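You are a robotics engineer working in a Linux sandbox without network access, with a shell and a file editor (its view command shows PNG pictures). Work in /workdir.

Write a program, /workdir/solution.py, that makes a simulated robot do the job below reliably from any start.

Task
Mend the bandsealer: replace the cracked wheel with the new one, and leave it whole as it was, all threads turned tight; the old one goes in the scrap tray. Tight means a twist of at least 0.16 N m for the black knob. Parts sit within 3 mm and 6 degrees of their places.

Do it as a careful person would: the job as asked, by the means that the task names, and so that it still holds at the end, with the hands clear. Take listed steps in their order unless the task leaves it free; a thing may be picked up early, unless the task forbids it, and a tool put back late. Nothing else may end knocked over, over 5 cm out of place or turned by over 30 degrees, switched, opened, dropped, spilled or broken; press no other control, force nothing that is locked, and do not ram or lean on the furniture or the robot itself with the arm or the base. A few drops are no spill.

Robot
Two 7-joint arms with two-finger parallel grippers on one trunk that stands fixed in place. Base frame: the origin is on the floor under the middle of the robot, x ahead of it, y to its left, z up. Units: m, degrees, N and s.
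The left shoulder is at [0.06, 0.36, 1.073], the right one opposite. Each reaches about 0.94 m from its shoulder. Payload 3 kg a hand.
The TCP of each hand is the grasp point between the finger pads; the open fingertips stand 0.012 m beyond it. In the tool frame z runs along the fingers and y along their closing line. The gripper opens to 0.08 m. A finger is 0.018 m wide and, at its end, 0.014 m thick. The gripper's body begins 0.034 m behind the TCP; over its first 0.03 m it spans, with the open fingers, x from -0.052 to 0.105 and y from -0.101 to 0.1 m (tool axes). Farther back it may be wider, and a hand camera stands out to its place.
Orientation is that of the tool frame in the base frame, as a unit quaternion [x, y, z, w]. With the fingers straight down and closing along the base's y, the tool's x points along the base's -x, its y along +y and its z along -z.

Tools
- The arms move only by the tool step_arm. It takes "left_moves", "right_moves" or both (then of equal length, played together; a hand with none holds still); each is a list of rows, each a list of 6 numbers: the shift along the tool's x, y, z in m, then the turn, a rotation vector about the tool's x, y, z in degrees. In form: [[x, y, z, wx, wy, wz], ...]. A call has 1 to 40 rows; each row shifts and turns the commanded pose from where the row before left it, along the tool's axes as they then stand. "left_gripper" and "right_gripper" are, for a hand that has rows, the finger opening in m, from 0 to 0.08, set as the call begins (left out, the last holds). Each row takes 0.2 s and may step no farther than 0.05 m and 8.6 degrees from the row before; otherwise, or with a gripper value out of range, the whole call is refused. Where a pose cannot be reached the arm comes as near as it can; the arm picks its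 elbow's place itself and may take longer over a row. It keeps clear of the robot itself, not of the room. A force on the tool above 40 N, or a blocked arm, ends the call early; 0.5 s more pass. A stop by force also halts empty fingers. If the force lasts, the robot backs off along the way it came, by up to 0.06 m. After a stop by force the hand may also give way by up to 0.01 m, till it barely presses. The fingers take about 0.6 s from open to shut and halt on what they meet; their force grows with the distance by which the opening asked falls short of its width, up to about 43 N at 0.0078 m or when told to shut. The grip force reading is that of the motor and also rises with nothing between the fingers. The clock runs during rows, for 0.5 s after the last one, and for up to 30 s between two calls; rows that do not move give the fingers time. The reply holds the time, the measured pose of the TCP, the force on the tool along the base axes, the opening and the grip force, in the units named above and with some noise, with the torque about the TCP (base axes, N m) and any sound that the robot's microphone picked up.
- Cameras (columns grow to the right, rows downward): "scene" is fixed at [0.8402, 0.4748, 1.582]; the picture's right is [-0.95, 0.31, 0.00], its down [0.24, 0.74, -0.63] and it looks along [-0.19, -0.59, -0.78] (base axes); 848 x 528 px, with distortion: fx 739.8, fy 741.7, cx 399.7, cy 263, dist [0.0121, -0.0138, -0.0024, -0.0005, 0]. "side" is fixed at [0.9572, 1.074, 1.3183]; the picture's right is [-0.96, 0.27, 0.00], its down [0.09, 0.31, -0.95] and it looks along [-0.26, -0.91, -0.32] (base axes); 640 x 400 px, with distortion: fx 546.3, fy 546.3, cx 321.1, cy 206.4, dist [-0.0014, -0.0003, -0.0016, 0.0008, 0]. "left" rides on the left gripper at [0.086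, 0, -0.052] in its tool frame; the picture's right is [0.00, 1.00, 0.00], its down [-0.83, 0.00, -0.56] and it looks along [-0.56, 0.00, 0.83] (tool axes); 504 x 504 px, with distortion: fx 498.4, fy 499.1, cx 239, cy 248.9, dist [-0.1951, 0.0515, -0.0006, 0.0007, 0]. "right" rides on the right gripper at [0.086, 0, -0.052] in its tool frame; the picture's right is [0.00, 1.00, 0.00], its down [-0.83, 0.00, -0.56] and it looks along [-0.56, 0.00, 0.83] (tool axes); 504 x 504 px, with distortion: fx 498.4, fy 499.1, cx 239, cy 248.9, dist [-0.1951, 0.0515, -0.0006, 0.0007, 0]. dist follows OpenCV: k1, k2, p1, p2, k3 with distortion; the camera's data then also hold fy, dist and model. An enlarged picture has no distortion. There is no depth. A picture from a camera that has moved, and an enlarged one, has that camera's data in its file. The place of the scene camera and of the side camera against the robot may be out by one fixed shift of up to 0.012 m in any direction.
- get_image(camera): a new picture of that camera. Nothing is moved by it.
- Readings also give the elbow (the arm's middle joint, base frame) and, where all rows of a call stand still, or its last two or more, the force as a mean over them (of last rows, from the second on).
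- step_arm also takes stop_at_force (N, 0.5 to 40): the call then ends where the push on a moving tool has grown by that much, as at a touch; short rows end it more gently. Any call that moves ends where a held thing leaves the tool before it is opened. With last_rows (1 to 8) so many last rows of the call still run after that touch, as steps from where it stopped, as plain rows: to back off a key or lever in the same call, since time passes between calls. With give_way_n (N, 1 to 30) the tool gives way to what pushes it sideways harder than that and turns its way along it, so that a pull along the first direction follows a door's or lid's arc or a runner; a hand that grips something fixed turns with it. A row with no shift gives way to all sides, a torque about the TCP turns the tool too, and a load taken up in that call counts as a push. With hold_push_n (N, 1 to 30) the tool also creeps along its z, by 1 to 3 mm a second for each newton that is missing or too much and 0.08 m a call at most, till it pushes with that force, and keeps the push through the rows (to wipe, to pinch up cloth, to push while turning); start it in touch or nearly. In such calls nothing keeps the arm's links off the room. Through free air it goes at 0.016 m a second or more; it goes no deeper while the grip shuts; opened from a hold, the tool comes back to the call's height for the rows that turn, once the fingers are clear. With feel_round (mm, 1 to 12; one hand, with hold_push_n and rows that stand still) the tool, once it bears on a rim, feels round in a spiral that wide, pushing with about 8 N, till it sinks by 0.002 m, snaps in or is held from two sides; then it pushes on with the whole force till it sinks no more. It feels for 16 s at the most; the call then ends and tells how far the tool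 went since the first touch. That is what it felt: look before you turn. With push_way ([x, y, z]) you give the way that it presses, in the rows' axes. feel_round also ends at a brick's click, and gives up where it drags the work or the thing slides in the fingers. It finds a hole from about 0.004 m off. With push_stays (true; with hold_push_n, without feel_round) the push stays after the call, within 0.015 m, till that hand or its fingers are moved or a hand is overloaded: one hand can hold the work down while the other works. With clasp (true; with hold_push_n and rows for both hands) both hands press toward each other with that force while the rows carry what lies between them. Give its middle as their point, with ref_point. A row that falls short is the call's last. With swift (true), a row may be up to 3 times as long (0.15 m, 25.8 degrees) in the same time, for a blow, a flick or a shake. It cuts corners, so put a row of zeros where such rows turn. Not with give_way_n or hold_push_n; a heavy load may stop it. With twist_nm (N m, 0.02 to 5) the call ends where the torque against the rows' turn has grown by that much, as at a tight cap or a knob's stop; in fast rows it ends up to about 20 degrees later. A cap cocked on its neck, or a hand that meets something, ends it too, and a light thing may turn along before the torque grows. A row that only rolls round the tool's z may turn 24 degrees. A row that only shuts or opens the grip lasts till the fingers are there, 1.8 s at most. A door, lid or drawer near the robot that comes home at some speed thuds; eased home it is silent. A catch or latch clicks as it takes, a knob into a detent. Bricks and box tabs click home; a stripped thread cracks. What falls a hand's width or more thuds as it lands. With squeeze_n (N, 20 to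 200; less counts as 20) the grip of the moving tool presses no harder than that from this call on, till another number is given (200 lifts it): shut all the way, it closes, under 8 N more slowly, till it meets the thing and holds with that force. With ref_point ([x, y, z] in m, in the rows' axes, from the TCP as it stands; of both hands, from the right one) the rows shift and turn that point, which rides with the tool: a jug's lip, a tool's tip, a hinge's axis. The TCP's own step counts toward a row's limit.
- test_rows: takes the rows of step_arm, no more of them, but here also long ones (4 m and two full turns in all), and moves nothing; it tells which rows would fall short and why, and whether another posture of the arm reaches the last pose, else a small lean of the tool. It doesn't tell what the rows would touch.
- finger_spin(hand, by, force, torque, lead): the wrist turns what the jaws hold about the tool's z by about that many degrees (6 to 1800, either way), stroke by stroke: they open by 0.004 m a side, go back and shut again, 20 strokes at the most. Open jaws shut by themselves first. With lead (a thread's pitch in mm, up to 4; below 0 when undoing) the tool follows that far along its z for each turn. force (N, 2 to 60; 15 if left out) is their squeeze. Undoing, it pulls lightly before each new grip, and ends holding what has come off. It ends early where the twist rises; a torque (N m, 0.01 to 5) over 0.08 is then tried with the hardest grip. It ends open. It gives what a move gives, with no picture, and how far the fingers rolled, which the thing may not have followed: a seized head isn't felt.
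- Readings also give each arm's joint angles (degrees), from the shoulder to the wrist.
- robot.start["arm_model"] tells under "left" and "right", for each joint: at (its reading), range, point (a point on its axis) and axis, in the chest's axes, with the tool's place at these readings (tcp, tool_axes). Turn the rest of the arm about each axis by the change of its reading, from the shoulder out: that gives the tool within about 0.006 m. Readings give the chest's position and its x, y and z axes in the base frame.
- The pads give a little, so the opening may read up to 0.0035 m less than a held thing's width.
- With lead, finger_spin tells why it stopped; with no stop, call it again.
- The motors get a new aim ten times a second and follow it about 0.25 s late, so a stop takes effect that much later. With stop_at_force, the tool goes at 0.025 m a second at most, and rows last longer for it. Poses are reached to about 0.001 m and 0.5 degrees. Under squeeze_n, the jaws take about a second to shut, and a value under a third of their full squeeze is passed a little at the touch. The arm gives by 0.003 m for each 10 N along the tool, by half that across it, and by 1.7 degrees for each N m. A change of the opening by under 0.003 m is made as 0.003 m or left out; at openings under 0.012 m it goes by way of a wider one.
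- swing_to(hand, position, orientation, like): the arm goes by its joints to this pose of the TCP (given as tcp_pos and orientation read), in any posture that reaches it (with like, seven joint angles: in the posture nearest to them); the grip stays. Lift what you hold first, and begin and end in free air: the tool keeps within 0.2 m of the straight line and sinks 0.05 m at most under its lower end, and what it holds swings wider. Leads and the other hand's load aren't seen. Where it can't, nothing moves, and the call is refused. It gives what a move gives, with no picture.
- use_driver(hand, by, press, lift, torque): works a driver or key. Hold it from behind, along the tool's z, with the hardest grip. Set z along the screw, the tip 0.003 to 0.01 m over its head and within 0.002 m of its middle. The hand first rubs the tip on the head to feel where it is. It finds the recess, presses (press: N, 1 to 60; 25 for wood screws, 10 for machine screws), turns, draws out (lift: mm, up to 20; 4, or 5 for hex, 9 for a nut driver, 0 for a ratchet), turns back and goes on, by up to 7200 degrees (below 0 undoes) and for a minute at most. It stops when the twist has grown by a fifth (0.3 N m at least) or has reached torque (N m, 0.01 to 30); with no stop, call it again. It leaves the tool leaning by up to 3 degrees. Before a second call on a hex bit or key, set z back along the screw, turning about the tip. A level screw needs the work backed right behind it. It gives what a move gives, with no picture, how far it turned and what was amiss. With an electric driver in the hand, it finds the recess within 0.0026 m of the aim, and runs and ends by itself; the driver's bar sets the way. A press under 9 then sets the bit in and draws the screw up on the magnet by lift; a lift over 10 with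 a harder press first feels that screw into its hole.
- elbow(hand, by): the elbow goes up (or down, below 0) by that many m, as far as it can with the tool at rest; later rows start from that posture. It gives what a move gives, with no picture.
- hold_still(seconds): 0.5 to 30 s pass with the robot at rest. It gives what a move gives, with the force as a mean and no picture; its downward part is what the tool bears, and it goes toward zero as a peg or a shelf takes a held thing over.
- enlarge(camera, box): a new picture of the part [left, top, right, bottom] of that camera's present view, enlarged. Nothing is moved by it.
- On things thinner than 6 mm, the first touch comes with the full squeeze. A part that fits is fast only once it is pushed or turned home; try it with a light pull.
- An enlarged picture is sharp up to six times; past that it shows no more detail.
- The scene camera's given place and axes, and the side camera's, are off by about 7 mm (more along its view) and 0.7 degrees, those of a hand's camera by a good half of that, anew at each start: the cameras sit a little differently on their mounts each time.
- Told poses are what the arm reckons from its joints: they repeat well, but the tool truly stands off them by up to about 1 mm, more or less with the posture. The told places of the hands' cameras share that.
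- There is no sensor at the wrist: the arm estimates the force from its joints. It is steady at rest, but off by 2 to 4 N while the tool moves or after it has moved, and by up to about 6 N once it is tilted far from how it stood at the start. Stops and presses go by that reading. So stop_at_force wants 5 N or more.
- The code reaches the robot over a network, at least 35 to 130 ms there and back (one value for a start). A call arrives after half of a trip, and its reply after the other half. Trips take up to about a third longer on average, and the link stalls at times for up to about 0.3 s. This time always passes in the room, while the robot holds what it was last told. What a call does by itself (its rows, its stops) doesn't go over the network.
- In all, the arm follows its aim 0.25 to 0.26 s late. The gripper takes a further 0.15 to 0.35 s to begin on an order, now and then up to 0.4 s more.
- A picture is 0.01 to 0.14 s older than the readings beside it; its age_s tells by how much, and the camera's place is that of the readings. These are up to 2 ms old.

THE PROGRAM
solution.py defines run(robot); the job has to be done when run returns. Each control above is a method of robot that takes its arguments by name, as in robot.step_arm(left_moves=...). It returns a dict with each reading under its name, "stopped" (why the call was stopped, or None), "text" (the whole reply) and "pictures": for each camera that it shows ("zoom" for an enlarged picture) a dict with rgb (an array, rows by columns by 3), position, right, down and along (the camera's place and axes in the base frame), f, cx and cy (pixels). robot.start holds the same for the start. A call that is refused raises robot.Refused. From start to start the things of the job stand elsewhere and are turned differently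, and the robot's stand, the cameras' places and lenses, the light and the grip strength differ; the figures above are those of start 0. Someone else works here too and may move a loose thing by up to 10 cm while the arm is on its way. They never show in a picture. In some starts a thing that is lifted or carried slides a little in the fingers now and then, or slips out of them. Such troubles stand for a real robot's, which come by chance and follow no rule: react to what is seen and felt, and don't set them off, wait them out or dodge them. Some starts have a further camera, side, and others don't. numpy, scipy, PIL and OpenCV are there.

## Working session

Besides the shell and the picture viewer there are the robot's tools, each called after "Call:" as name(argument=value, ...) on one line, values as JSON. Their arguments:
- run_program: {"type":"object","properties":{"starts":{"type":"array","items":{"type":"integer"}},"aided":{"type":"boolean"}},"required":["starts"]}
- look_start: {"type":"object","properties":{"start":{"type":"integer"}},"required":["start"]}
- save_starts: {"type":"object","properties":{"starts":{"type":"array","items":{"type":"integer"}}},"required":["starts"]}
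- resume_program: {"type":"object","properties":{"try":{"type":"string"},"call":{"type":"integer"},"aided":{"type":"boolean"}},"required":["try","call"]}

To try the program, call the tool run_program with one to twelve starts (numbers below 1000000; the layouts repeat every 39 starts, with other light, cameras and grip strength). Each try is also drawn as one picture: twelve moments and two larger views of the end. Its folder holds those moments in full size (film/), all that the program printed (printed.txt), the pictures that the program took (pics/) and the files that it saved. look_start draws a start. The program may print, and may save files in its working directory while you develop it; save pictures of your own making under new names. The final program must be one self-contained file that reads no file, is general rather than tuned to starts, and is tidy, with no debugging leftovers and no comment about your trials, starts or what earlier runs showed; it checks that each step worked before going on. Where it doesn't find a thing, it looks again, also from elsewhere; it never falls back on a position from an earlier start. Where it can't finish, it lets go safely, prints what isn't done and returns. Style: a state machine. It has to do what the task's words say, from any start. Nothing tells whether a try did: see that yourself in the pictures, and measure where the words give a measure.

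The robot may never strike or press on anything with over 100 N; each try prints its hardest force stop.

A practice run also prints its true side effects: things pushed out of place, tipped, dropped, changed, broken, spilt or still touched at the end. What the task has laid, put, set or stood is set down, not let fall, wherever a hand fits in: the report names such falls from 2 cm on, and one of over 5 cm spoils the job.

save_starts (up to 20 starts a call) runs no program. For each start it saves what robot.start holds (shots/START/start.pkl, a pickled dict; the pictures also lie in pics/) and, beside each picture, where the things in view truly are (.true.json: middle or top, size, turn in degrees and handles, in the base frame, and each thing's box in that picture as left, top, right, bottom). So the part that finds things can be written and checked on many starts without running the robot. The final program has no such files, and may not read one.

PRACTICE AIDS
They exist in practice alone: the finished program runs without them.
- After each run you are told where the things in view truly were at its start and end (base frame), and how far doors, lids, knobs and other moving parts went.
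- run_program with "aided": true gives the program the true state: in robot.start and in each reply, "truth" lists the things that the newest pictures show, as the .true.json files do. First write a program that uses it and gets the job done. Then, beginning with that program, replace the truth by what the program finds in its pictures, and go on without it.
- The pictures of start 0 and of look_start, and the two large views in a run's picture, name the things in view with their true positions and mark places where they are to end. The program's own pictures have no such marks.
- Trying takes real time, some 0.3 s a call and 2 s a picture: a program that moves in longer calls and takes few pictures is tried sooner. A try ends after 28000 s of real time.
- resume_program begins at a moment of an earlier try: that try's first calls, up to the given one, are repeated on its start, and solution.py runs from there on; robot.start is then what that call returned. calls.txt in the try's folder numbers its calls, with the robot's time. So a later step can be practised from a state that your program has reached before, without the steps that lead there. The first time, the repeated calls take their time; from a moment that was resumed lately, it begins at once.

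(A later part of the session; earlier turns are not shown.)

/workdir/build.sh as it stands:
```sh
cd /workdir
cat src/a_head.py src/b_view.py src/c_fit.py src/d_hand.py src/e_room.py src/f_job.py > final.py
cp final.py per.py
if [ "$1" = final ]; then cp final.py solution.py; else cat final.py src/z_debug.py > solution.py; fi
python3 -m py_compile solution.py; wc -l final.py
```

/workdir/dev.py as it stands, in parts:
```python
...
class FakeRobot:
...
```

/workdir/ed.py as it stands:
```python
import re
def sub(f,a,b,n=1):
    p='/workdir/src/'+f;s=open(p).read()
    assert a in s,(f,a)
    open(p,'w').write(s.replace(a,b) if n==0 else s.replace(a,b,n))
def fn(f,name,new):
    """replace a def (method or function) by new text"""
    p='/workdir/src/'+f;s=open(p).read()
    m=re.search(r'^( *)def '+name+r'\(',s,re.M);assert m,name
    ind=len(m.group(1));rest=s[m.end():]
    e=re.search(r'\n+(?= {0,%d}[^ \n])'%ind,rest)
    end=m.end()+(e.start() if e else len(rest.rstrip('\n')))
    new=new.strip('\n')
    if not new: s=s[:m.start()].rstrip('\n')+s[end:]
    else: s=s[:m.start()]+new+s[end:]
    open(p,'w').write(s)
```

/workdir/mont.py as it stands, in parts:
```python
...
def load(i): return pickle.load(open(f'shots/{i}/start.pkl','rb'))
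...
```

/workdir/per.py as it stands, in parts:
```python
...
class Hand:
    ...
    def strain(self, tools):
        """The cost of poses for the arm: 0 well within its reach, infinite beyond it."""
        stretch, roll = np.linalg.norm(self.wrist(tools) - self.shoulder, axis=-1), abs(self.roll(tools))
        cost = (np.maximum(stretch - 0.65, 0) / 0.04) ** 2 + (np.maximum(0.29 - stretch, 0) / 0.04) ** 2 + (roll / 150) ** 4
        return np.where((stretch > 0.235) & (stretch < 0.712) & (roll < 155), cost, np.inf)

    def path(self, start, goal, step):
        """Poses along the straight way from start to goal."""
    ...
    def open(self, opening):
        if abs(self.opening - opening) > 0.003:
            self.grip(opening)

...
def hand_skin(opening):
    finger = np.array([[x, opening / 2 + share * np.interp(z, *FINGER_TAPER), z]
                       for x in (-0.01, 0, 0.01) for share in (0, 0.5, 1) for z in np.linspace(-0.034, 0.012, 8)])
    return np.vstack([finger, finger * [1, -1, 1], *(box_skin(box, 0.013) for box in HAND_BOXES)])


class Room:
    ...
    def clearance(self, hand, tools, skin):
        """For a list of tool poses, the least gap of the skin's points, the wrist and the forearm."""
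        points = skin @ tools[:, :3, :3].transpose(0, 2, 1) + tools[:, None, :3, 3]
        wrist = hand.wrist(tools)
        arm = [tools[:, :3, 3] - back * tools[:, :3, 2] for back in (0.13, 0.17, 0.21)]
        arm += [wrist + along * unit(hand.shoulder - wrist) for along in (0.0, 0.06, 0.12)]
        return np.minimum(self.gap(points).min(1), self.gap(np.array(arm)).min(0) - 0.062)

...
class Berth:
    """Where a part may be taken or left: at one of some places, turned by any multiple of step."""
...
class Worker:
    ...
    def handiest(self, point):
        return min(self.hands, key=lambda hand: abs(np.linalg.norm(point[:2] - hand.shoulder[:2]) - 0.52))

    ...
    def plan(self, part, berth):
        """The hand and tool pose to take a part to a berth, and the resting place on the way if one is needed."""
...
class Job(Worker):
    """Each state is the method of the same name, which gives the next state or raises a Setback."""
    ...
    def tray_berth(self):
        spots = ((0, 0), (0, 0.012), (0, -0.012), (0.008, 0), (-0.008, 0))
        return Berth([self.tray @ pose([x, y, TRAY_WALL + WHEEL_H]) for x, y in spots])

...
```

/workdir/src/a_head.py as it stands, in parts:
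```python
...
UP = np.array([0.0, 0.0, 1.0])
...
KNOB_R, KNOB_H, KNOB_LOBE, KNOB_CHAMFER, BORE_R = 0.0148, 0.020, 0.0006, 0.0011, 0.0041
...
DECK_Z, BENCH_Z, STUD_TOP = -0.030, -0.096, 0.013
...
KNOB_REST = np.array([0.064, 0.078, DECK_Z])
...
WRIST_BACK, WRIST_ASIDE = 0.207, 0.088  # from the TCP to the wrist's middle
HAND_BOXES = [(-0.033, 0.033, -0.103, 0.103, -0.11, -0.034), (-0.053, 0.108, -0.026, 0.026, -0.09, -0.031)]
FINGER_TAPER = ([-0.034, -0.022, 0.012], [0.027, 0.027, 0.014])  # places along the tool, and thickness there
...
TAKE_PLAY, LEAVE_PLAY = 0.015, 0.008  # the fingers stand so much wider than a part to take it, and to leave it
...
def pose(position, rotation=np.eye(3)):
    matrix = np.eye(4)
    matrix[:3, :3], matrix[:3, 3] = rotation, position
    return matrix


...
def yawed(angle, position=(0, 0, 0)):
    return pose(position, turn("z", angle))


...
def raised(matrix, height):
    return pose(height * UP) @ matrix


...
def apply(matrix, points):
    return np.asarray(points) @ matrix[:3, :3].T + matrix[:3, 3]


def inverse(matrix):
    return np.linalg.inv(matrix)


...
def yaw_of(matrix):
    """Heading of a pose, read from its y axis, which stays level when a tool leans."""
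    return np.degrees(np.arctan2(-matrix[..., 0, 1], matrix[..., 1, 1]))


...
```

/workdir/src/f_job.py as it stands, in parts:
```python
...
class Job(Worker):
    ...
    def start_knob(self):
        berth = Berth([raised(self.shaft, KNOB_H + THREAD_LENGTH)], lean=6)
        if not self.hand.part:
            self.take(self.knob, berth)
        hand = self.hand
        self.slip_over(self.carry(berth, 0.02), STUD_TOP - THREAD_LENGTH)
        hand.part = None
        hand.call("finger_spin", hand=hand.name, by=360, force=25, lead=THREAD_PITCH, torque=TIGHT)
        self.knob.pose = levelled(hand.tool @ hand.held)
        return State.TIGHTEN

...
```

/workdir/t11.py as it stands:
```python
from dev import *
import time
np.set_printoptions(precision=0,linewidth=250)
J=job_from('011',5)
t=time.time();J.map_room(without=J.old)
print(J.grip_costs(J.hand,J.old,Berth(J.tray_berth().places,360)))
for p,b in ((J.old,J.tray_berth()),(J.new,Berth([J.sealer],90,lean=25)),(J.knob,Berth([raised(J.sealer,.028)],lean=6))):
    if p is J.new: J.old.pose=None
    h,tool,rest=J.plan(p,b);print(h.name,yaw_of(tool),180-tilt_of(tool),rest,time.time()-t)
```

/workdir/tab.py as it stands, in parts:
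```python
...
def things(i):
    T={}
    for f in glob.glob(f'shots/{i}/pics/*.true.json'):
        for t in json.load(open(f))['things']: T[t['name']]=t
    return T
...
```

View /workdir/v/a.jpg

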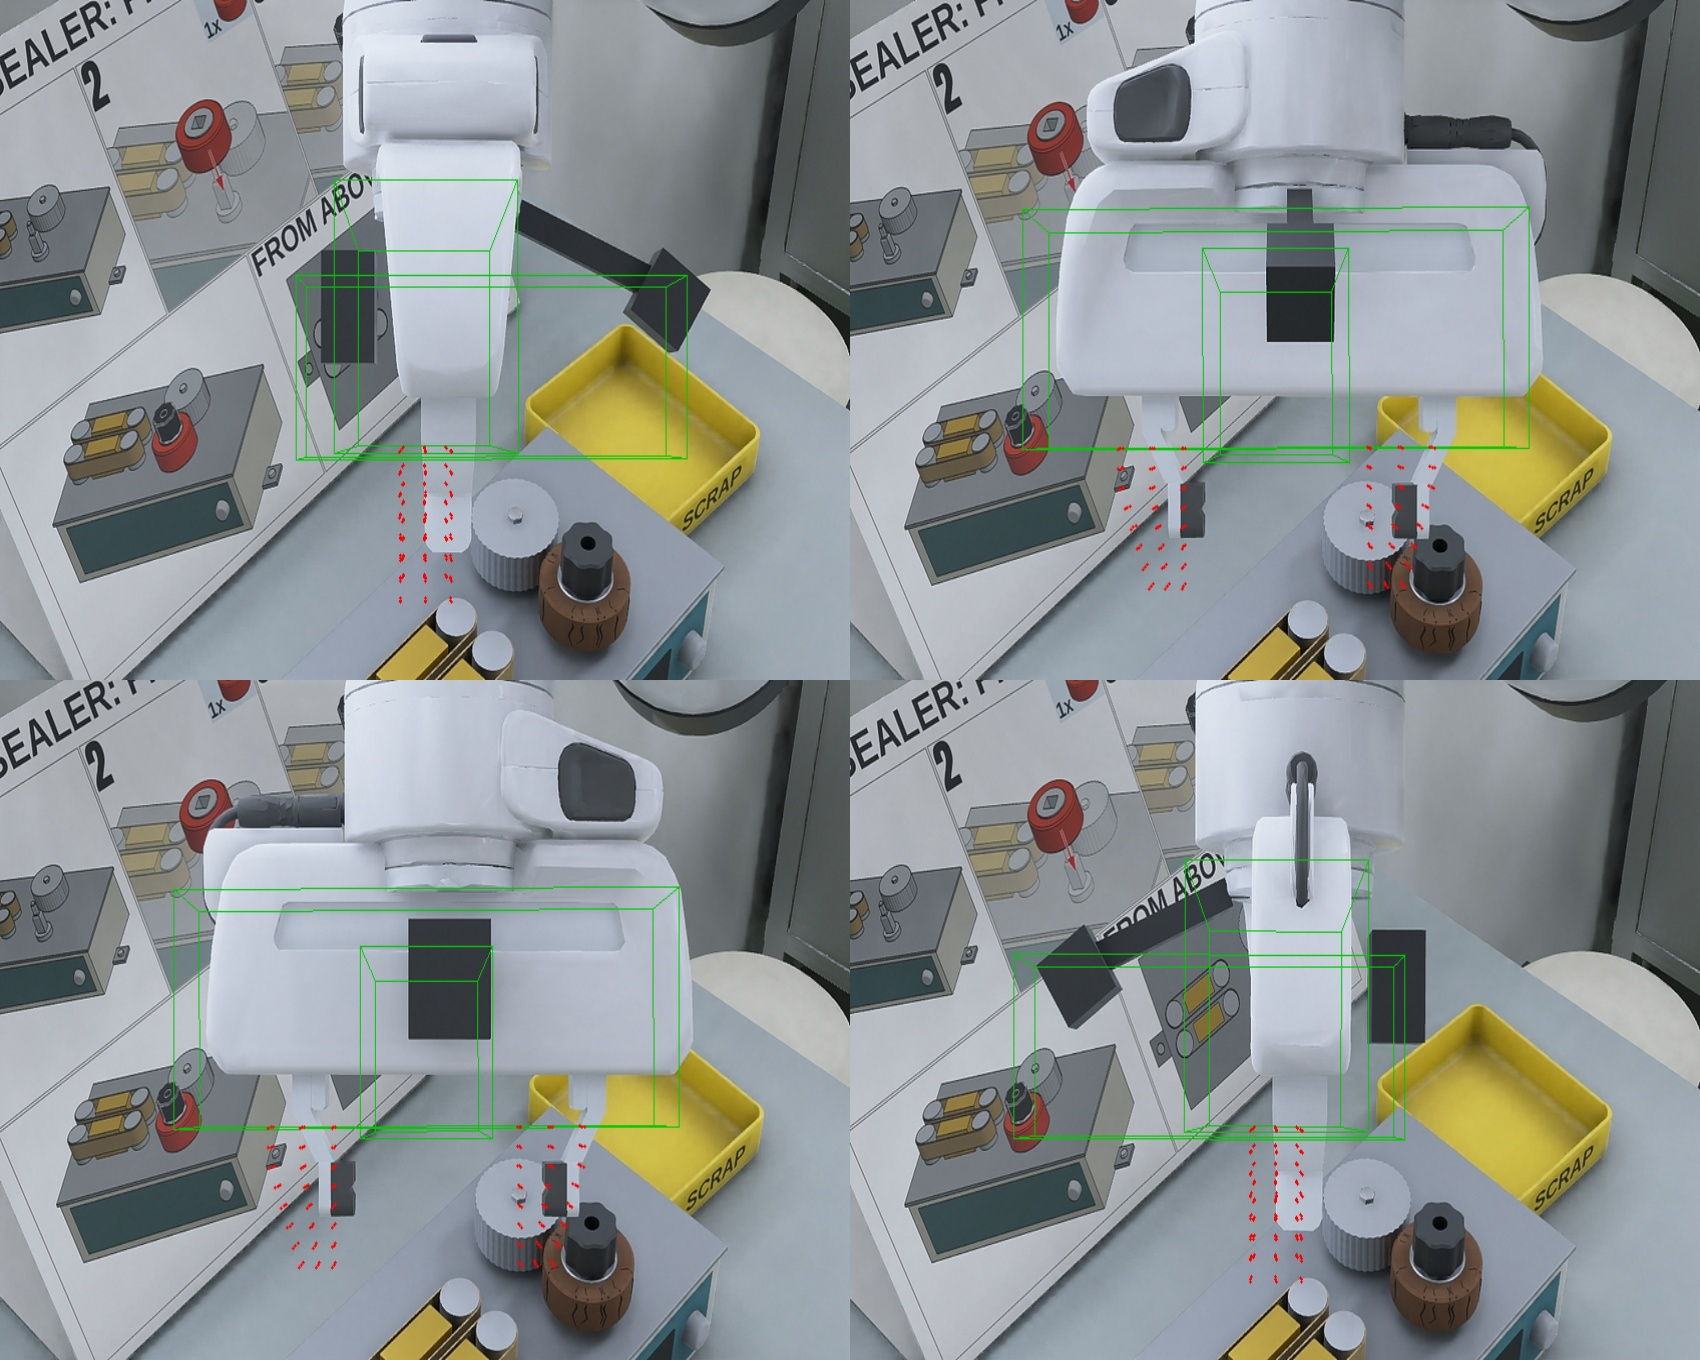

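```bash
cd /workdir && cat > /tmp/e.py <<'EOF'
import sys; sys.path.insert(0,'/workdir')
from ed import *
sub('a_head.py','''HAND_BOXES = [(-0.033, 0.033, -0.103, 0.103, -0.11, -0.034), (-0.053, 0.108, -0.026, 0.026, -0.09, -0.031)]''',
'''HAND_BOXES = [(-0.022, 0.022, -0.103, 0.103, -0.05, -0.034), (-0.031, 0.031, -0.103, 0.103, -0.11, -0.05),
              (-0.053, -0.03, -0.017, 0.017, -0.085, -0.046), (0.07, 0.111, -0.015, 0.015, -0.09, -0.049)]''')
EOF
python3 /tmp/e.py; sh build.sh; python3 t11.py
cat > t13.py <<'EOF'
from dev import *
from tab import things
import time,sys
for i in map(int,sys.argv[1:]) if sys.argv[1:] else range(39):
    T=things(i);J=Job(FakeRobot(i));top=lambda n,h:yawed(T[n]['yaw'],np.array(T[n]['centre'])+UP*h)
    J.sealer=J.old.pose=top('cracked wheel',.012);J.new.pose=top('new wheel',.012)
    J.tray=top('scrap tray',-.015) if 'scrap tray' in T else J.sealer@pose([.17,.12,BENCH_Z])
    J.knob.pose=J.sealer@pose(KNOB_REST+KNOB_H*UP);J.hand=J.fitter=J.handiest(J.sealer[:3,3])
    if 'band sealer leaflet' in T:
        L=top('band sealer leaflet',-.1325);x,s=np.meshgrid(np.arange(-.21,.21,.005),np.arange(0,1,.02))
        J.room.points=apply(L,np.stack([x,-.0965+.11*s,.265*s],-1).reshape(-1,3))
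    t=time.time();o='%2d %s'%(i,J.fitter.name[0])
    for p,b in ((J.old,J.tray_berth()),(J.new,Berth([J.sealer],90,lean=25)),(J.knob,Berth([raised(J.sealer,.028)],lean=6))):
        if p is J.new: J.old.pose=J.tray_berth().places[0]
        if p is J.knob: J.new.pose=J.sealer
        for leg in range(3):
          try:
            h,tool,rest=J.plan(p,b);g=J.room.clearance(h,tool[None],hand_skin(2*p.radius+TAKE_PLAY))[0]
            o+=' | %s %s y%4.0f l%3.0f gap%3.0f st%4.1f'%(p.name[:3],h.name[0],yaw_of(inverse(J.sealer)@tool),-np.degrees(np.arcsin(tool[2,0]))*-1,g*1000,h.strain(tool))
            if rest is None: break
            p.pose=rest.places[0];J.hand=h;o+=' ->rest %s'%apply(inverse(J.sealer),p.pose[:3,3]).round(2)
          except Setback as e: o+=' | !!! '+str(e);break
    print(o,'%.0fs'%(time.time()-t),flush=True)
EOF
python3 t13.py
```

```text
1175 final.py
[[inf inf inf inf inf inf inf inf inf inf inf inf inf inf inf inf inf inf inf inf inf inf inf inf inf inf inf inf inf inf inf inf inf inf inf inf]
 [inf inf inf inf inf inf inf inf inf inf inf inf inf inf inf inf inf  4.  3.  4.  4. inf inf inf inf inf inf inf inf inf inf inf inf inf inf inf]
 [inf inf inf inf inf inf inf inf inf inf inf inf inf inf inf inf inf inf  2.  2.  2.  2.  2.  4. inf inf inf inf inf inf inf inf inf inf inf inf]
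 [inf inf inf inf inf inf inf inf inf inf inf inf inf inf  3. inf inf inf  3.  2.  2.  2.  2.  4. inf inf inf inf inf inf inf inf inf inf inf inf]
 [inf inf inf inf inf inf inf inf inf inf inf inf inf inf inf inf inf inf  4.  2.  2.  2.  2.  4. inf inf inf inf inf inf inf inf inf  3.  3. inf]
 [inf  3.  2. inf inf inf inf inf inf inf inf inf inf inf  4.  2.  3. inf inf inf inf  1.  1.  2.  4. inf inf inf inf inf inf inf  4.  2.  3. inf]
 [ 5.  3.  3. inf inf inf inf inf inf inf inf inf inf inf inf  3.  4. inf inf inf inf inf inf inf inf inf inf inf inf inf inf inf inf inf inf inf]
 [ 3.  3.  3. inf inf inf inf inf inf inf inf inf inf inf inf inf inf inf inf inf inf inf inf inf inf inf inf inf inf inf inf inf  3. inf inf inf]
 [ 3.  3.  3. inf inf inf inf inf inf inf inf inf inf inf inf inf inf inf inf inf inf inf inf inf inf inf inf inf inf inf inf inf inf inf inf inf]
 [inf inf inf inf inf inf inf inf inf inf inf inf inf inf inf inf inf inf inf inf inf inf inf inf inf inf inf inf inf inf inf inf inf inf inf inf]]
left -15.000000000000005 0.0 None 3.1988296508789062
left -144.00000000000003 9.999999999999972 None 4.239258766174316
left -79.5 8.537736562175269e-07 None 5.411747932434082
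 0 l | cra l y 120 l -0 gap 11 st 0.0 | new l y  94 l-10 gap 17 st 0.0 | kno l y  60 l -0 gap  6 st 1.6 3s
 1 l | cra l y 120 l -0 gap 11 st 0.0 | new l y  23 l-20 gap 22 st 0.0 | kno l y  60 l -0 gap  6 st 0.0 5s
 2 r | cra r y 120 l -0 gap 11 st 0.4 | new r y -39 l 10 gap 19 st 0.2 | kno r y-120 l -0 gap  6 st 0.0 3s
 3 r | cra r y 120 l 10 gap 11 st 0.3 | new r y -79 l -0 gap 18 st 0.1 | kno r y-140 l -0 gap  6 st 0.0 3s
 4 l | cra l y 120 l -0 gap 11 st 0.0 | new l y -15 l 10 gap 24 st 0.2 | kno l y  60 l -0 gap  6 st 0.0 4s
 5 l | cra l y 120 l -0 gap 11 st 0.0 | new l y  -9 l-10 gap 12 st 1.2 | kno l y  60 l -0 gap  6 st 0.0 4s
 6 l | cra l y 120 l -0 gap 11 st 0.0 | new l y -80 l -0 gap  6 st 0.9 | kno l y  60 l -0 gap  6 st 0.0 4s
 7 l | cra l y 120 l -0 gap 11 st 0.0 | new l y 113 l-30 gap 18 st 1.7 ->rest [ 0.06 -0.   -0.01] | new l y  -0 l -0 gap 18 st 0.0 | kno l y  60 l -0 gap  6 st 0.0 6s
 8 l | cra l y 120 l -0 gap 11 st 0.0 | new l y 100 l-10 gap 14 st 1.1 | kno l y  60 l -0 gap  6 st 0.0 3s
 9 l | cra l y 120 l -0 gap 11 st 0.0 | new l y  -6 l 10 gap 24 st 0.2 | kno l y  70 l -0 gap  6 st 0.0 3s
10 l | cra l y 120 l 10 gap 11 st 0.0 | !!! the new wheel cannot be reached | kno l y  60 l -0 gap  6 st 0.0 4s
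11 l | cra l y 120 l -0 gap 11 st 0.0 | new l y  -5 l 20 gap 24 st 2.3 | kno l y  60 l -0 gap  6 st 0.0 3s
12 l | cra l y 120 l -0 gap 11 st 0.0 | new l y 179 l -0 gap 10 st 0.8 | kno l y  60 l -0 gap  6 st 0.0 4s
13 l | cra l y 120 l -0 gap 11 st 0.0 | new l y  19 l -0 gap 18 st 0.2 | kno l y  60 l -0 gap  6 st 0.0 4s
14 l | cra l y 120 l -0 gap 11 st 0.0 | new l y  91 l-20 gap 12 st 0.0 | kno l y  60 l -0 gap  6 st 0.0 4s
15 l | cra l y 120 l -0 gap 11 st 0.0 | new l y  79 l -0 gap 20 st 0.1 | kno l y  70 l -0 gap  6 st 0.0 4s
16 l | cra l y 120 l -0 gap 11 st 0.0 | new l y -34 l -0 gap 17 st 0.4 | kno l y  60 l -0 gap  6 st 0.0 4s
17 l | cra l y 120 l -0 gap 11 st 0.0 | new l y  87 l -0 gap  8 st 0.5 | kno l y  60 l -0 gap  6 st 0.0 4s
18 l | cra l y 120 l -0 gap 11 st 0.0 | new l y   9 l-10 gap 14 st 0.2 | kno l y  70 l -0 gap  6 st 0.0 5s
19 r | cra r y 120 l 10 gap 11 st 0.3 | new r y 118 l 20 gap 24 st 0.2 | kno r y-140 l -0 gap  6 st 0.0 3s
20 r | cra r y 120 l 10 gap 11 st 0.0 | new l y  93 l-20 gap 24 st 0.3 ->rest [-0.22  0.03 -0.07] | new r y  20 l -0 gap 14 st 3.3 | kno r y 150 l -0 gap  6 st 0.1 4s
21 r | cra r y 120 l 10 gap 11 st 0.5 | new r y -55 l 10 gap 24 st 0.5 | kno r y-120 l -0 gap  6 st 0.0 4s
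22 l | cra l y 120 l -0 gap 11 st 0.0 | new l y  18 l 10 gap 24 st 0.8 | kno l y  60 l -0 gap  6 st 0.0 4s
23 l | cra l y 120 l -0 gap 11 st 0.0 | new l y -29 l 20 gap 24 st 2.3 | kno l y  60 l -0 gap  6 st 0.0 4s
24 l | cra l y 120 l -0 gap 11 st 0.0 | new l y -74 l -0 gap 18 st 1.9 | kno l y  60 l -0 gap  6 st 0.0 4s
25 l | cra l y 120 l -0 gap 11 st 0.0 | new l y  73 l -0 gap 12 st 1.2 | kno l y  60 l -0 gap  6 st 0.0 4s
26 l | cra l y 120 l 10 gap 11 st 0.0 | new l y 120 l-30 gap 18 st 2.4 ->rest [ 0.06  0.08 -0.01] | new l y  20 l 10 gap 18 st 0.0 | kno l y  60 l -0 gap  6 st 0.0 7s
27 r | cra r y 120 l -0 gap 11 st 0.3 | !!! the new wheel cannot be reached | kno r y-130 l -0 gap  6 st 0.0 3s
28 l | cra l y 120 l 10 gap 11 st 0.0 | new l y  83 l-10 gap 24 st 0.1 | kno l y  60 l -0 gap  6 st 0.0 4s
29 r | cra r y 120 l 10 gap 11 st 0.4 | new r y -82 l-20 gap 18 st 0.0 | kno r y-130 l -0 gap  6 st 0.0 3s
30 l | cra l y 120 l -0 gap 11 st 0.0 | new l y -58 l 30 gap 18 st 2.3 ->rest [ 0.06  0.08 -0.01] | new l y  20 l 10 gap 18 st 0.0 | kno l y  60 l -0 gap  6 st 0.0 7s
31 l | cra l y 120 l 10 gap 11 st 0.0 | new r y -94 l -0 gap  4 st 2.1 ->rest [ 0.06  0.08 -0.01] | new l y  20 l 10 gap 18 st 0.0 | kno l y  60 l -0 gap  6 st 0.0 6s
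32 l | cra l y 120 l -0 gap 11 st 0.0 | new l y -84 l-10 gap 24 st 2.6 | kno l y  70 l -0 gap  6 st 0.0 5s
33 l | cra l y 120 l 10 gap 11 st 0.0 | new l y  94 l-20 gap 10 st 0.0 | kno l y  60 l -0 gap  6 st 0.0 5s
34 r | cra r y 120 l 10 gap 11 st 0.0 | new l y  42 l -0 gap 30 st 0.2 ->rest [-0.26  0.01 -0.07] | new r y  20 l 10 gap 24 st 3.2 | kno r y 150 l -0 gap  6 st 0.1 6s
35 r | cra r y 120 l -0 gap 11 st 0.5 | new r y -24 l 10 gap 24 st 1.1 | kno r y-120 l -0 gap  6 st 0.0 4s
36 l | cra l y 120 l -0 gap 11 st 0.0 | new l y   6 l-10 gap 12 st 0.7 | kno l y  60 l -0 gap  6 st 0.0 5s
37 r | cra r y 120 l 10 gap 11 st 0.3 | new r y -15 l 10 gap 22 st 0.4 | kno r y-140 l -0 gap  6 st 0.0 3s
38 r | cra r y 120 l 10 gap 11 st 0.3 | new r y-114 l 10 gap 22 st 0.1 | kno r y-140 l -0 gap  6 st 0.0 3s
```

```bash
cd /workdir && cat runs/008_start10/printed.txt | cut -c1-300 | tail; cat src/x_collect.py; python3 -c "
import pickle,numpy as np
s=pickle.load(open('shots/10/start.pkl','rb'));m=s['arm_model']['left'];print(m)"
```

```text
True 17.3 ['stopped', 'text', 'taken', 'truth', 'pictures']
{'stopped': None, 'text': 'every row is in reach', 'every row is in reach': '', 'truth': [{'name': 'new wheel', 'centre': [0.942, 0.271, 0.752], 'size': [0.052, 0.052, 0.024], 'yaw': -172.0, 'tilt': 0, 'foot_top_z': [0.74, 0.764]}, {'name': 'black knob', 'centre': [0.658, 0.063, 0.846], 'size': [0.0
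{'stopped': None, 'text': 'left hand would fall short: row 1 (row 1: the arm is stretched; short by 0.442 m and 0.0 degrees; no clear posture reaches the last pose from here)', 'left hand would fall short': 'row 1 (row 1: the arm is stretched; short by 0.442 m and 0.0 degrees; no clear posture reach

import pickle
def run(robot):
    R=dict(robot.start); H={n:Hand(robot,n,R) for n in HANDS}
    T={t['name']:t for t in robot.start['truth']}
    K=pose(T['cracked wheel']['centre'],turn('z',T['cracked wheel']['yaw']))
    N=np.array(T['new wheel']['centre'])
    h=min(H.values(),key=lambda h:np.linalg.norm(h.shoulder-N))
    o=[x for x in H.values() if x is not h][0]
    o.go(tool_pose([.36,np.sign(o.shoulder[1])*.46,1.15],0))
    h.grip(0.06)
    out=[]
    for name,p in (('N',N),('K',apply(K,[0.05,0.12,-.05]))):
        az=h.azimuth(pose(p))
        t=tool_pose([0,0,0],az,0); c=t@CAMERA_MOUNT
        d=(1.12-p[2])/-c[2,2]
        t[:3,3]=p-d*c[:3,2]-c[:3,3]
        G=[]
        for s in ([0,0,0],[0,.04,0],[.035,0,-.02],[0,-.04,0]):
            h.move(t@pose(s)); v=h.view(); G.append(dict(pic=R['pictures'][h.name],tool=h.tool,opening=h.opening))
        out.append((name,G))
    print(h.calibrated,R['time'],list(robot.get_image(camera='scene')))
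    print(robot.test_rows(**{h.name+'_moves':[[0,0,0.01,0,0,0]]}))
    print(robot.test_rows(**{h.name+'_moves':[[-0.6,0,0.01,0,0,0]]}))
    pickle.dump(dict(groups=out,mount=h.mount,K=K,N=N),open('stereo.pkl','wb'))
{'at': [6.63, -8.94, 5.79, 131.43, 0.96, 57.51, 11.78], 'range': [[-164.0, 164.0], [-99.0, 99.0], [-164.0, 164.0], [6.0, 174.0], [-164.0, 164.0], [-33.0, 179.0], [-209.0, 119.0]], 'point': [[0.06, 0.36, 0.0], [0.06, 0.36, 0.0], [0.0112, 0.3657, 0.3122], [0.0908, 0.348, 0.3249], [0.4509, 0.2714, 0.188], [0.4509, 0.2714, 0.188], [0.537, 0.2536, 0.0809]], 'axis': [[0.0, 0.0, -1.0], [0.1154, 0.9933, 0.0], [0.1543, -0.0179, -0.9879], [0.2138, 0.9768, 0.0157], [-0.8254, 0.172, 0.5377], [0.205, 0.9788, 0.0015], [0.0004, -0.0016, 1.0]], 'slides': [False, False, False, False, False, False, False], 'tcp': [0.5369, 0.2537, -0.0191], 'tool_axes': [[-1.0, 0.0009, 0.0004], [0.0009, 1.0, 0.0016], [-0.0004, 0.0016, -1.0]]}
```

```bash
cd /workdir && python3 m.py v/a.jpg 2 848 shots/10/pics/000_scene.png shots/27/pics/000_scene.png shots/26/pics/000_scene.png shots/34/pics/000_scene.png 2>&1 | tail -2; cat m.py
```

```text
import sys,cv2,numpy as np
# m.py out cols size files...
out,cols,size=sys.argv[1],int(sys.argv[2]),int(sys.argv[3])
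T=[]
for f in sys.argv[4:]:
    im=cv2.imread(f); s=size/max(im.shape[:2])
    im=cv2.resize(im,None,fx=s,fy=s,interpolation=cv2.INTER_AREA if s<1 else cv2.INTER_CUBIC)
    t=np.zeros((size,size,3),np.uint8); t[:im.shape[0],:im.shape[1]]=im[:size,:size]
    cv2.putText(t,f.split('/')[-1][:-4],(3,14),0,0.5,(0,255,255),1)
    T.append(t)
while len(T)%cols:T.append(np.zeros_like(T[0]))
cv2.imwrite(out,np.vstack([np.hstack(T[i:i+cols]) for i in range(0,len(T),cols)]),[1,90])
```

```bash
cd /workdir && python3 -c "
import cv2,numpy as np
I=[cv2.imread(f'shots/{i}/pics/000_scene.png') for i in (10,27,26,34)]
cv2.imwrite('v/a.jpg',np.vstack([np.hstack(I[:2]),np.hstack(I[2:])]))"
```

```text
(no output)
```

View /workdir/v/a.jpg

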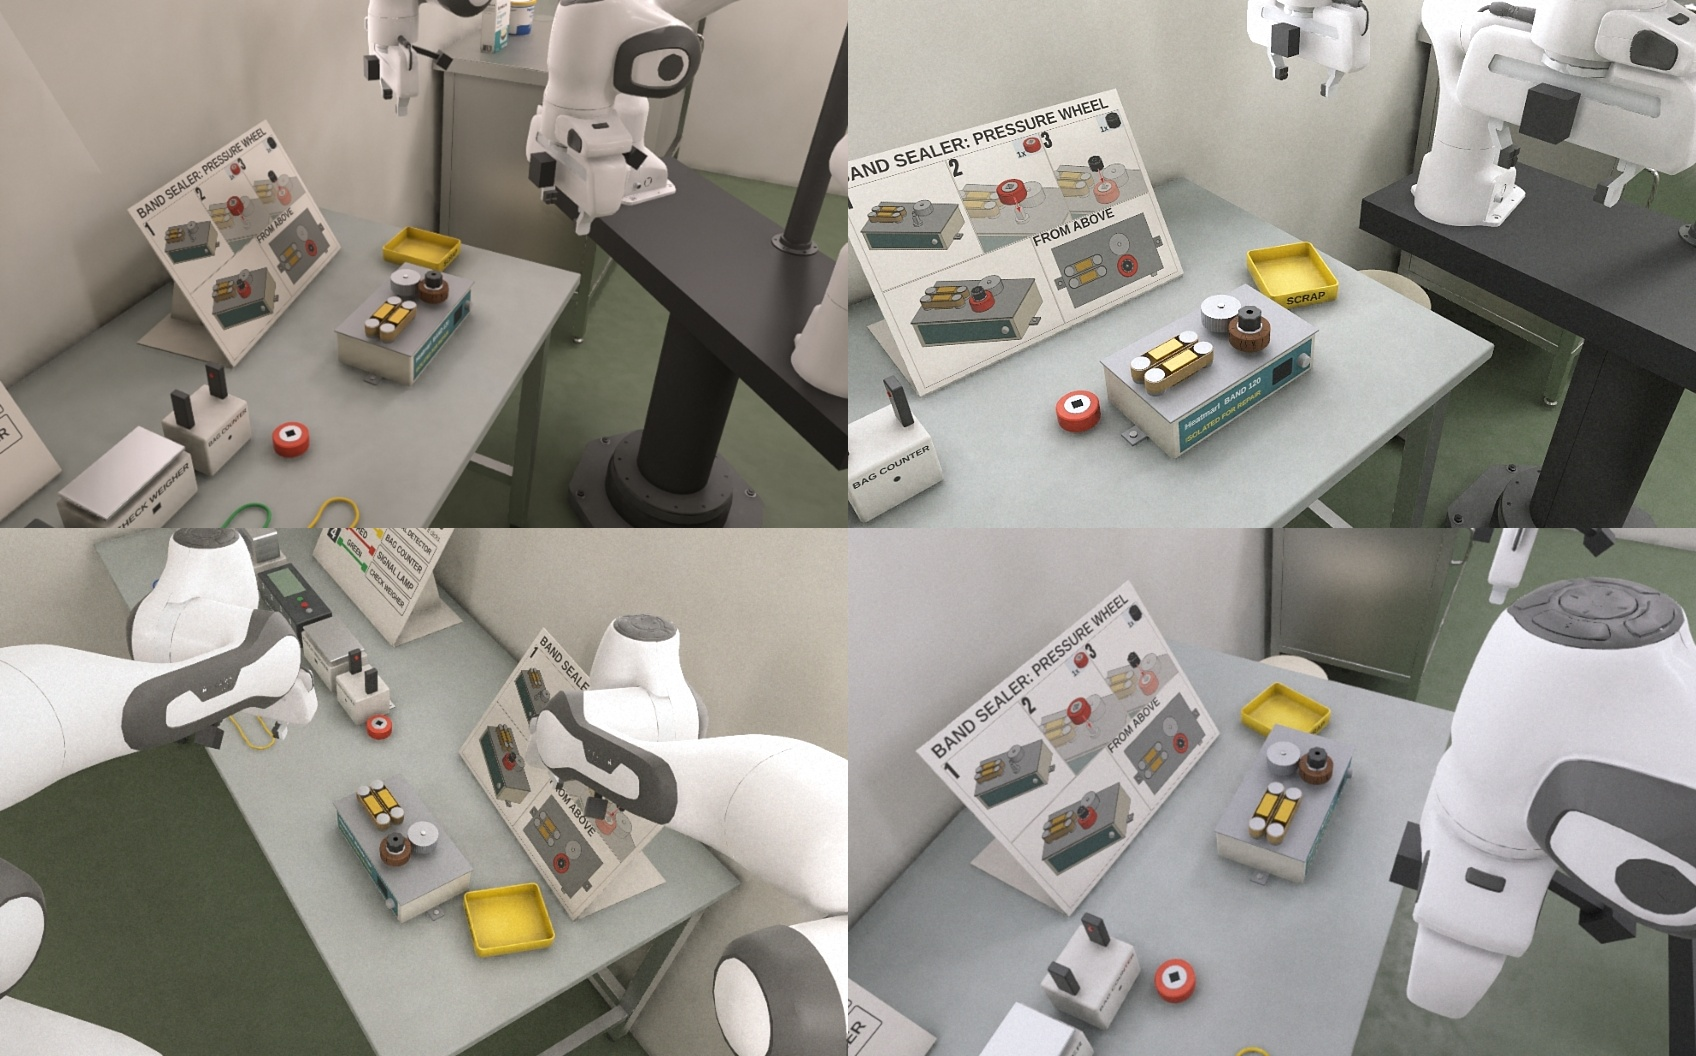

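```bash
cd /workdir && sed -i 's/THREAD_LENGTH)\], lean=6)/THREAD_LENGTH)], lean=4)/' src/f_job.py && sh build.sh
```

```text
1188 final.py
```

Call:
run_program(starts=[5,10,27,26,20,0], aided=true)

```text
start 5: the program ran to its end; ended at 27 s after 17 calls; force stops 0; side effects: none; picture: runs/013_start5/film.png
truly, at the start (base frame, m): new wheel middle [0.788, 0.189, 0.752], turned 156.0 degrees; black knob middle [0.588, 0.134, 0.846], turned -135.0 degrees; cracked wheel middle [0.588, 0.134, 0.824], turned -135.0 degrees; band scrap top [0.527, -0.044, 0.744], turned -139.0 degrees; band sealer leaflet middle [0.815, -0.087, 0.873], turned -133.0 degrees; scrap tray middle [0.527, -0.044, 0.755], turned -139.0 degrees
truly, at the end (base frame, m): new wheel middle [0.788, 0.189, 0.752], turned 156.0 degrees; black knob middle [0.588, 0.134, 0.846], turned -135.0 degrees; cracked wheel middle [0.588, 0.134, 0.824], turned -135.0 degrees; band scrap top [0.527, -0.044, 0.744], turned -139.0 degrees
SURVEY: the left hand stopped 53 mm short
SURVEY: the left hand stopped 26 mm short
SURVEY: the left hand stopped 35 mm short
not done State.SURVEY
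{'SURVEY': 4} SURVEY

start 10: the program ran to its end; ended at 26 s after 17 calls; force stops 0; side effects: none; picture: runs/013_start10/film.png
truly, at the start (base frame, m): new wheel middle [0.942, 0.271, 0.752], turned -172.0 degrees; black knob middle [0.658, 0.063, 0.846], turned -135.0 degrees; cracked wheel middle [0.658, 0.063, 0.824], turned -135.0 degrees; band scrap top [0.598, -0.185, 0.744], turned -136.0 degrees; scrap tray middle [0.598, -0.185, 0.755], turned -136.0 degrees; band sealer leaflet middle [0.954, -0.153, 0.873], turned -127.0 degrees
truly, at the end (base frame, m): new wheel middle [0.942, 0.271, 0.752], turned -172.0 degrees; black knob middle [0.658, 0.063, 0.846], turned -135.0 degrees; cracked wheel middle [0.658, 0.063, 0.824], turned -135.0 degrees; band scrap top [0.598, -0.185, 0.744], turned -136.0 degrees
SURVEY: the left hand stopped 57 mm short
SURVEY: the left hand stopped 28 mm short
SURVEY: the left hand stopped 34 mm short
not done State.SURVEY
{'SURVEY': 4} SURVEY

start 27: the program ran to its end; ended at 28 s after 17 calls; force stops 0; side effects: none; picture: runs/013_start27/film.png
truly, at the start (base frame, m): new wheel middle [0.857, -0.366, 0.752], turned -106.0 degrees; black knob middle [0.66, -0.271, 0.846], turned 180.0 degrees; cracked wheel middle [0.66, -0.271, 0.824], turned -180.0 degrees; band scrap top [0.457, -0.393, 0.744], turned 154.0 degrees; scrap tray middle [0.457, -0.393, 0.755], turned 154.0 degrees
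truly, at the end (base frame, m): new wheel middle [0.857, -0.366, 0.752], turned -106.0 degrees; black knob middle [0.66, -0.271, 0.846], turned 180.0 degrees; cracked wheel middle [0.66, -0.271, 0.824], turned -180.0 degrees; band scrap top [0.457, -0.393, 0.744], turned 154.0 degrees
SURVEY: the right hand stopped 38 mm short
SURVEY: the right hand stopped 18 mm short
SURVEY: the right hand stopped 18 mm short
not done State.SURVEY
{'SURVEY': 4} SURVEY

start 26: the program ran to its end; ended at 26 s after 17 calls; force stops 0; side effects: none; picture: runs/013_start26/film.png
truly, at the start (base frame, m): new wheel middle [0.923, 0.259, 0.752], turned -105.0 degrees; black knob middle [0.588, 0.134, 0.846], turned -135.0 degrees; cracked wheel middle [0.588, 0.134, 0.824], turned -135.0 degrees; band scrap top [0.548, -0.071, 0.744], turned -155.0 degrees; band sealer leaflet middle [0.804, -0.118, 0.873], turned -141.0 degrees; scrap tray middle [0.548, -0.071, 0.755], turned -155.0 degrees
truly, at the end (base frame, m): new wheel middle [0.923, 0.259, 0.752], turned -105.0 degrees; black knob middle [0.588, 0.134, 0.846], turned -135.0 degrees; cracked wheel middle [0.588, 0.134, 0.824], turned -135.0 degrees; band scrap top [0.548, -0.071, 0.744], turned -155.0 degrees
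SURVEY: the left hand stopped 45 mm short
SURVEY: the left hand stopped 23 mm short
SURVEY: the left hand stopped 31 mm short
not done State.SURVEY
{'SURVEY': 4} SURVEY

start 20: the program ran to its end; ended at 27 s after 17 calls; force stops 0; side effects: none; picture: runs/013_start20/film.png
truly, at the start (base frame, m): new wheel middle [0.817, 0.096, 0.752], turned -97.0 degrees; black knob middle [0.721, -0.19, 0.846], turned -90.0 degrees; cracked wheel middle [0.721, -0.19, 0.824], turned -90.0 degrees; band scrap top [0.799, -0.39, 0.744], turned -69.0 degrees
truly, at the end (base frame, m): new wheel middle [0.817, 0.096, 0.752], turned -97.0 degrees; black knob middle [0.721, -0.19, 0.846], turned -90.0 degrees; cracked wheel middle [0.721, -0.19, 0.824], turned -90.0 degrees; band scrap top [0.799, -0.39, 0.744], turned -69.0 degrees
SURVEY: the right hand stopped 40 mm short
SURVEY: the right hand stopped 22 mm short
SURVEY: the right hand stopped 27 mm short
not done State.SURVEY
{'SURVEY': 4} SURVEY

start 0: the program ran to its end; ended at 26 s after 17 calls; force stops 0; side effects: none; picture: runs/013_start0/film.png
truly, at the start (base frame, m): new wheel middle [0.626, 0.068, 0.752], turned 29.0 degrees; black knob middle [0.729, 0.063, 0.846], turned -135.0 degrees; cracked wheel middle [0.729, 0.063, 0.824], turned -135.0 degrees; band scrap top [0.645, -0.113, 0.744], turned -126.0 degrees; scrap tray middle [0.645, -0.113, 0.755], turned -126.0 degrees
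truly, at the end (base frame, m): new wheel middle [0.626, 0.068, 0.752], turned 29.0 degrees; black knob middle [0.729, 0.063, 0.846], turned -135.0 degrees; cracked wheel middle [0.729, 0.063, 0.824], turned -135.0 degrees; band scrap top [0.645, -0.113, 0.744], turned -126.0 degrees
SURVEY: the left hand stopped 92 mm short
SURVEY: the left hand stopped 54 mm short
SURVEY: the left hand stopped 58 mm short
not done State.SURVEY
{'SURVEY': 4} SURVEY
```

```bash
cd /workdir; awk 'NR%6==0' mon.txt | tail -20
```

```text
15:20:34 Mem: 3984 621 3242 13 340 3363 0.71 0.52 0.30 2/147 3082
```

```bash
cd /workdir && sed -i 's/tools = np.array(\[tool_pose(point, yaw, lean)/tools = np.array([tool_pose([0, 0, 0], yaw, lean)/' src/f_job.py && sh build.sh
```

```text
1188 final.py
```

Call:
run_program(starts=[5,10,27,26,20,0], aided=true)

```text
start 5: the program ran to its end; ended at 350 s after 102 calls; force stops 0; side effects: band wheel is still touched; picture: runs/014_start5/film.png
truly, at the start (base frame, m): new wheel middle [0.788, 0.189, 0.752], turned 156.0 degrees; black knob middle [0.588, 0.134, 0.846], turned -135.0 degrees; cracked wheel middle [0.588, 0.134, 0.824], turned -135.0 degrees; band scrap top [0.527, -0.044, 0.744], turned -139.0 degrees; band sealer leaflet middle [0.815, -0.087, 0.873], turned -133.0 degrees; scrap tray middle [0.527, -0.044, 0.755], turned -139.0 degrees
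truly, at the end (base frame, m): new wheel middle [0.588, 0.135, 0.916], turned -137.0 degrees; black knob middle [0.6, 0.033, 0.816], turned -118.0 degrees; cracked wheel middle [0.529, -0.045, 0.756], turned 142.0 degrees; band scrap top [0.527, -0.044, 0.744], turned -139.0 degrees; scrap tray middle [0.527, -0.044, 0.755], turned -139.0 degrees; band sealer leaflet middle [0.815, -0.087, 0.873], turned -133.0 degrees
FIT_NEW: the left hand stopped 5 mm short
FIT_NEW: the left hand stopped 4 mm short
FIT_NEW: the left hand stopped 4 mm short
not done State.FIT_NEW
{'FIT_NEW': 4} FIT_NEW

start 10: the program ran to its end; ended at 315 s after 74 calls; force stops 0; side effects: none; picture: runs/014_start10/film.png
truly, at the start (base frame, m): new wheel middle [0.942, 0.271, 0.752], turned -172.0 degrees; black knob middle [0.658, 0.063, 0.846], turned -135.0 degrees; cracked wheel middle [0.658, 0.063, 0.824], turned -135.0 degrees; band scrap top [0.598, -0.185, 0.744], turned -136.0 degrees; scrap tray middle [0.598, -0.185, 0.755], turned -136.0 degrees; band sealer leaflet middle [0.954, -0.153, 0.873], turned -127.0 degrees
truly, at the end (base frame, m): new wheel middle [0.942, 0.271, 0.752], turned -172.0 degrees; black knob middle [0.67, -0.037, 0.816], turned -121.0 degrees; cracked wheel middle [0.601, -0.186, 0.756], turned 134.0 degrees; band scrap top [0.598, -0.185, 0.744], turned -136.0 degrees; scrap tray middle [0.598, -0.185, 0.755], turned -136.0 degrees; band sealer leaflet middle [0.954, -0.153, 0.873], turned -127.0 degrees
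FIT_NEW: the new wheel cannot be reached
FIT_NEW: the new wheel cannot be reached
FIT_NEW: the new wheel cannot be reached
not done State.FIT_NEW
{'FIT_NEW': 4} FIT_NEW

start 27: the program ran to its end; ended at 569 s after 246 calls; force stops 0; side effects: none; picture: runs/014_start27/film.png
truly, at the start (base frame, m): new wheel middle [0.857, -0.366, 0.752], turned -106.0 degrees; black knob middle [0.66, -0.271, 0.846], turned 180.0 degrees; cracked wheel middle [0.66, -0.271, 0.824], turned -180.0 degrees; band scrap top [0.457, -0.393, 0.744], turned 154.0 degrees; scrap tray middle [0.457, -0.393, 0.755], turned 154.0 degrees
truly, at the end (base frame, m): new wheel middle [0.857, -0.366, 0.752], turned -106.0 degrees; black knob middle [0.596, -0.348, 0.816], turned 160.0 degrees; cracked wheel middle [0.456, -0.396, 0.756], turned -117.0 degrees; band scrap top [0.457, -0.393, 0.744], turned 154.0 degrees; band sealer leaflet middle [0.776, -0.622, 0.873], turned 179.0 degrees; scrap tray middle [0.457, -0.393, 0.755], turned 154.0 degrees
FIT_NEW: the new wheel does not stay in one place
FIT_NEW: the new wheel does not stay in one place
FIT_NEW: the new wheel does not stay in one place
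not done State.FIT_NEW
{'FIT_NEW': 4} FIT_NEW

start 26: the program ran to its end; ended at 315 s after 77 calls; force stops 0; side effects: none; picture: runs/014_start26/film.png
truly, at the start (base frame, m): new wheel middle [0.923, 0.259, 0.752], turned -105.0 degrees; black knob middle [0.588, 0.134, 0.846], turned -135.0 degrees; cracked wheel middle [0.588, 0.134, 0.824], turned -135.0 degrees; band scrap top [0.548, -0.071, 0.744], turned -155.0 degrees; band sealer leaflet middle [0.804, -0.118, 0.873], turned -141.0 degrees; scrap tray middle [0.548, -0.071, 0.755], turned -155.0 degrees
truly, at the end (base frame, m): new wheel middle [0.923, 0.259, 0.752], turned -105.0 degrees; black knob middle [0.599, 0.032, 0.816], turned -105.0 degrees; cracked wheel middle [0.55, -0.074, 0.756], turned -107.0 degrees; band scrap top [0.548, -0.071, 0.744], turned -155.0 degrees; scrap tray middle [0.548, -0.071, 0.755], turned -155.0 degrees; band sealer leaflet middle [0.804, -0.118, 0.873], turned -141.0 degrees
FIT_NEW: the new wheel cannot be reached
FIT_NEW: the new wheel cannot be reached
FIT_NEW: the new wheel cannot be reached
not done State.FIT_NEW
{'FIT_NEW': 4} FIT_NEW

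start 20: the program ran to its end; ended at 271 s after 58 calls; force stops 0; side effects: band knob is still touched; picture: runs/014_start20/film.png
truly, at the start (base frame, m): new wheel middle [0.817, 0.096, 0.752], turned -97.0 degrees; black knob middle [0.721, -0.19, 0.846], turned -90.0 degrees; cracked wheel middle [0.721, -0.19, 0.824], turned -90.0 degrees; band scrap top [0.799, -0.39, 0.744], turned -69.0 degrees
truly, at the end (base frame, m): new wheel middle [0.817, 0.096, 0.752], turned -97.0 degrees; black knob middle [0.799, -0.255, 0.865], turned 7.0 degrees; cracked wheel middle [0.721, -0.19, 0.824], turned -90.0 degrees; band scrap top [0.799, -0.39, 0.744], turned -69.0 degrees; scrap tray middle [0.799, -0.39, 0.755], turned -69.0 degrees; band sealer leaflet middle [1.074, -0.176, 0.873], turned -90.0 degrees
PARK_KNOB: something is in the knob's way
PARK_KNOB: something is in the knob's way
PARK_KNOB: something is in the knob's way
not done State.PARK_KNOB
{'PARK_KNOB': 4} PARK_KNOB

start 0: the program ran to its end; ended at 527 s after 123 calls; force stops 0; side effects: none; picture: runs/014_start0/film.png
truly, at the start (base frame, m): new wheel middle [0.626, 0.068, 0.752], turned 29.0 degrees; black knob middle [0.729, 0.063, 0.846], turned -135.0 degrees; cracked wheel middle [0.729, 0.063, 0.824], turned -135.0 degrees; band scrap top [0.645, -0.113, 0.744], turned -126.0 degrees; scrap tray middle [0.645, -0.113, 0.755], turned -126.0 degrees
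truly, at the end (base frame, m): new wheel middle [0.729, 0.063, 0.824], turned 43.0 degrees; black knob middle [0.729, 0.063, 0.846], turned -61.0 degrees; cracked wheel middle [0.648, -0.113, 0.756], turned -96.0 degrees; band scrap top [0.645, -0.113, 0.744], turned -126.0 degrees
{} DONE
```

```bash
cd /workdir; awk 'NR%6==0' mon.txt | tail -20
```

```text
15:20:34 Mem: 3984 621 3242 13 340 3363 0.71 0.52 0.30 2/147 3082
15:21:35 Mem: 3984 304 3550 13 349 3680 0.55 0.52 0.31 1/128 3232
15:22:35 Mem: 3984 1431 2351 13 422 2552 2.48 1.04 0.50 4/160 3324
15:23:35 Mem: 3984 1422 2357 13 425 2561 0.98 0.88 0.48 2/160 3360
15:24:35 Mem: 3984 1421 2396 13 388 2563 0.45 0.75 0.45 2/159 3396
15:25:35 Mem: 3984 1202 2707 13 295 2781 0.54 0.72 0.46 2/155 3442
15:26:35 Mem: 3984 868 2992 13 345 3116 0.71 0.74 0.48 4/144 3497
15:27:35 Mem: 3984 671 3166 13 368 3313 0.44 0.65 0.47 2/138 3542
15:28:36 Mem: 3984 698 3181 13 326 3286 0.39 0.61 0.46 1/139 3579
15:29:36 Mem: 3984 307 3483 13 415 3677 0.42 0.58 0.46 2/130 3624
```

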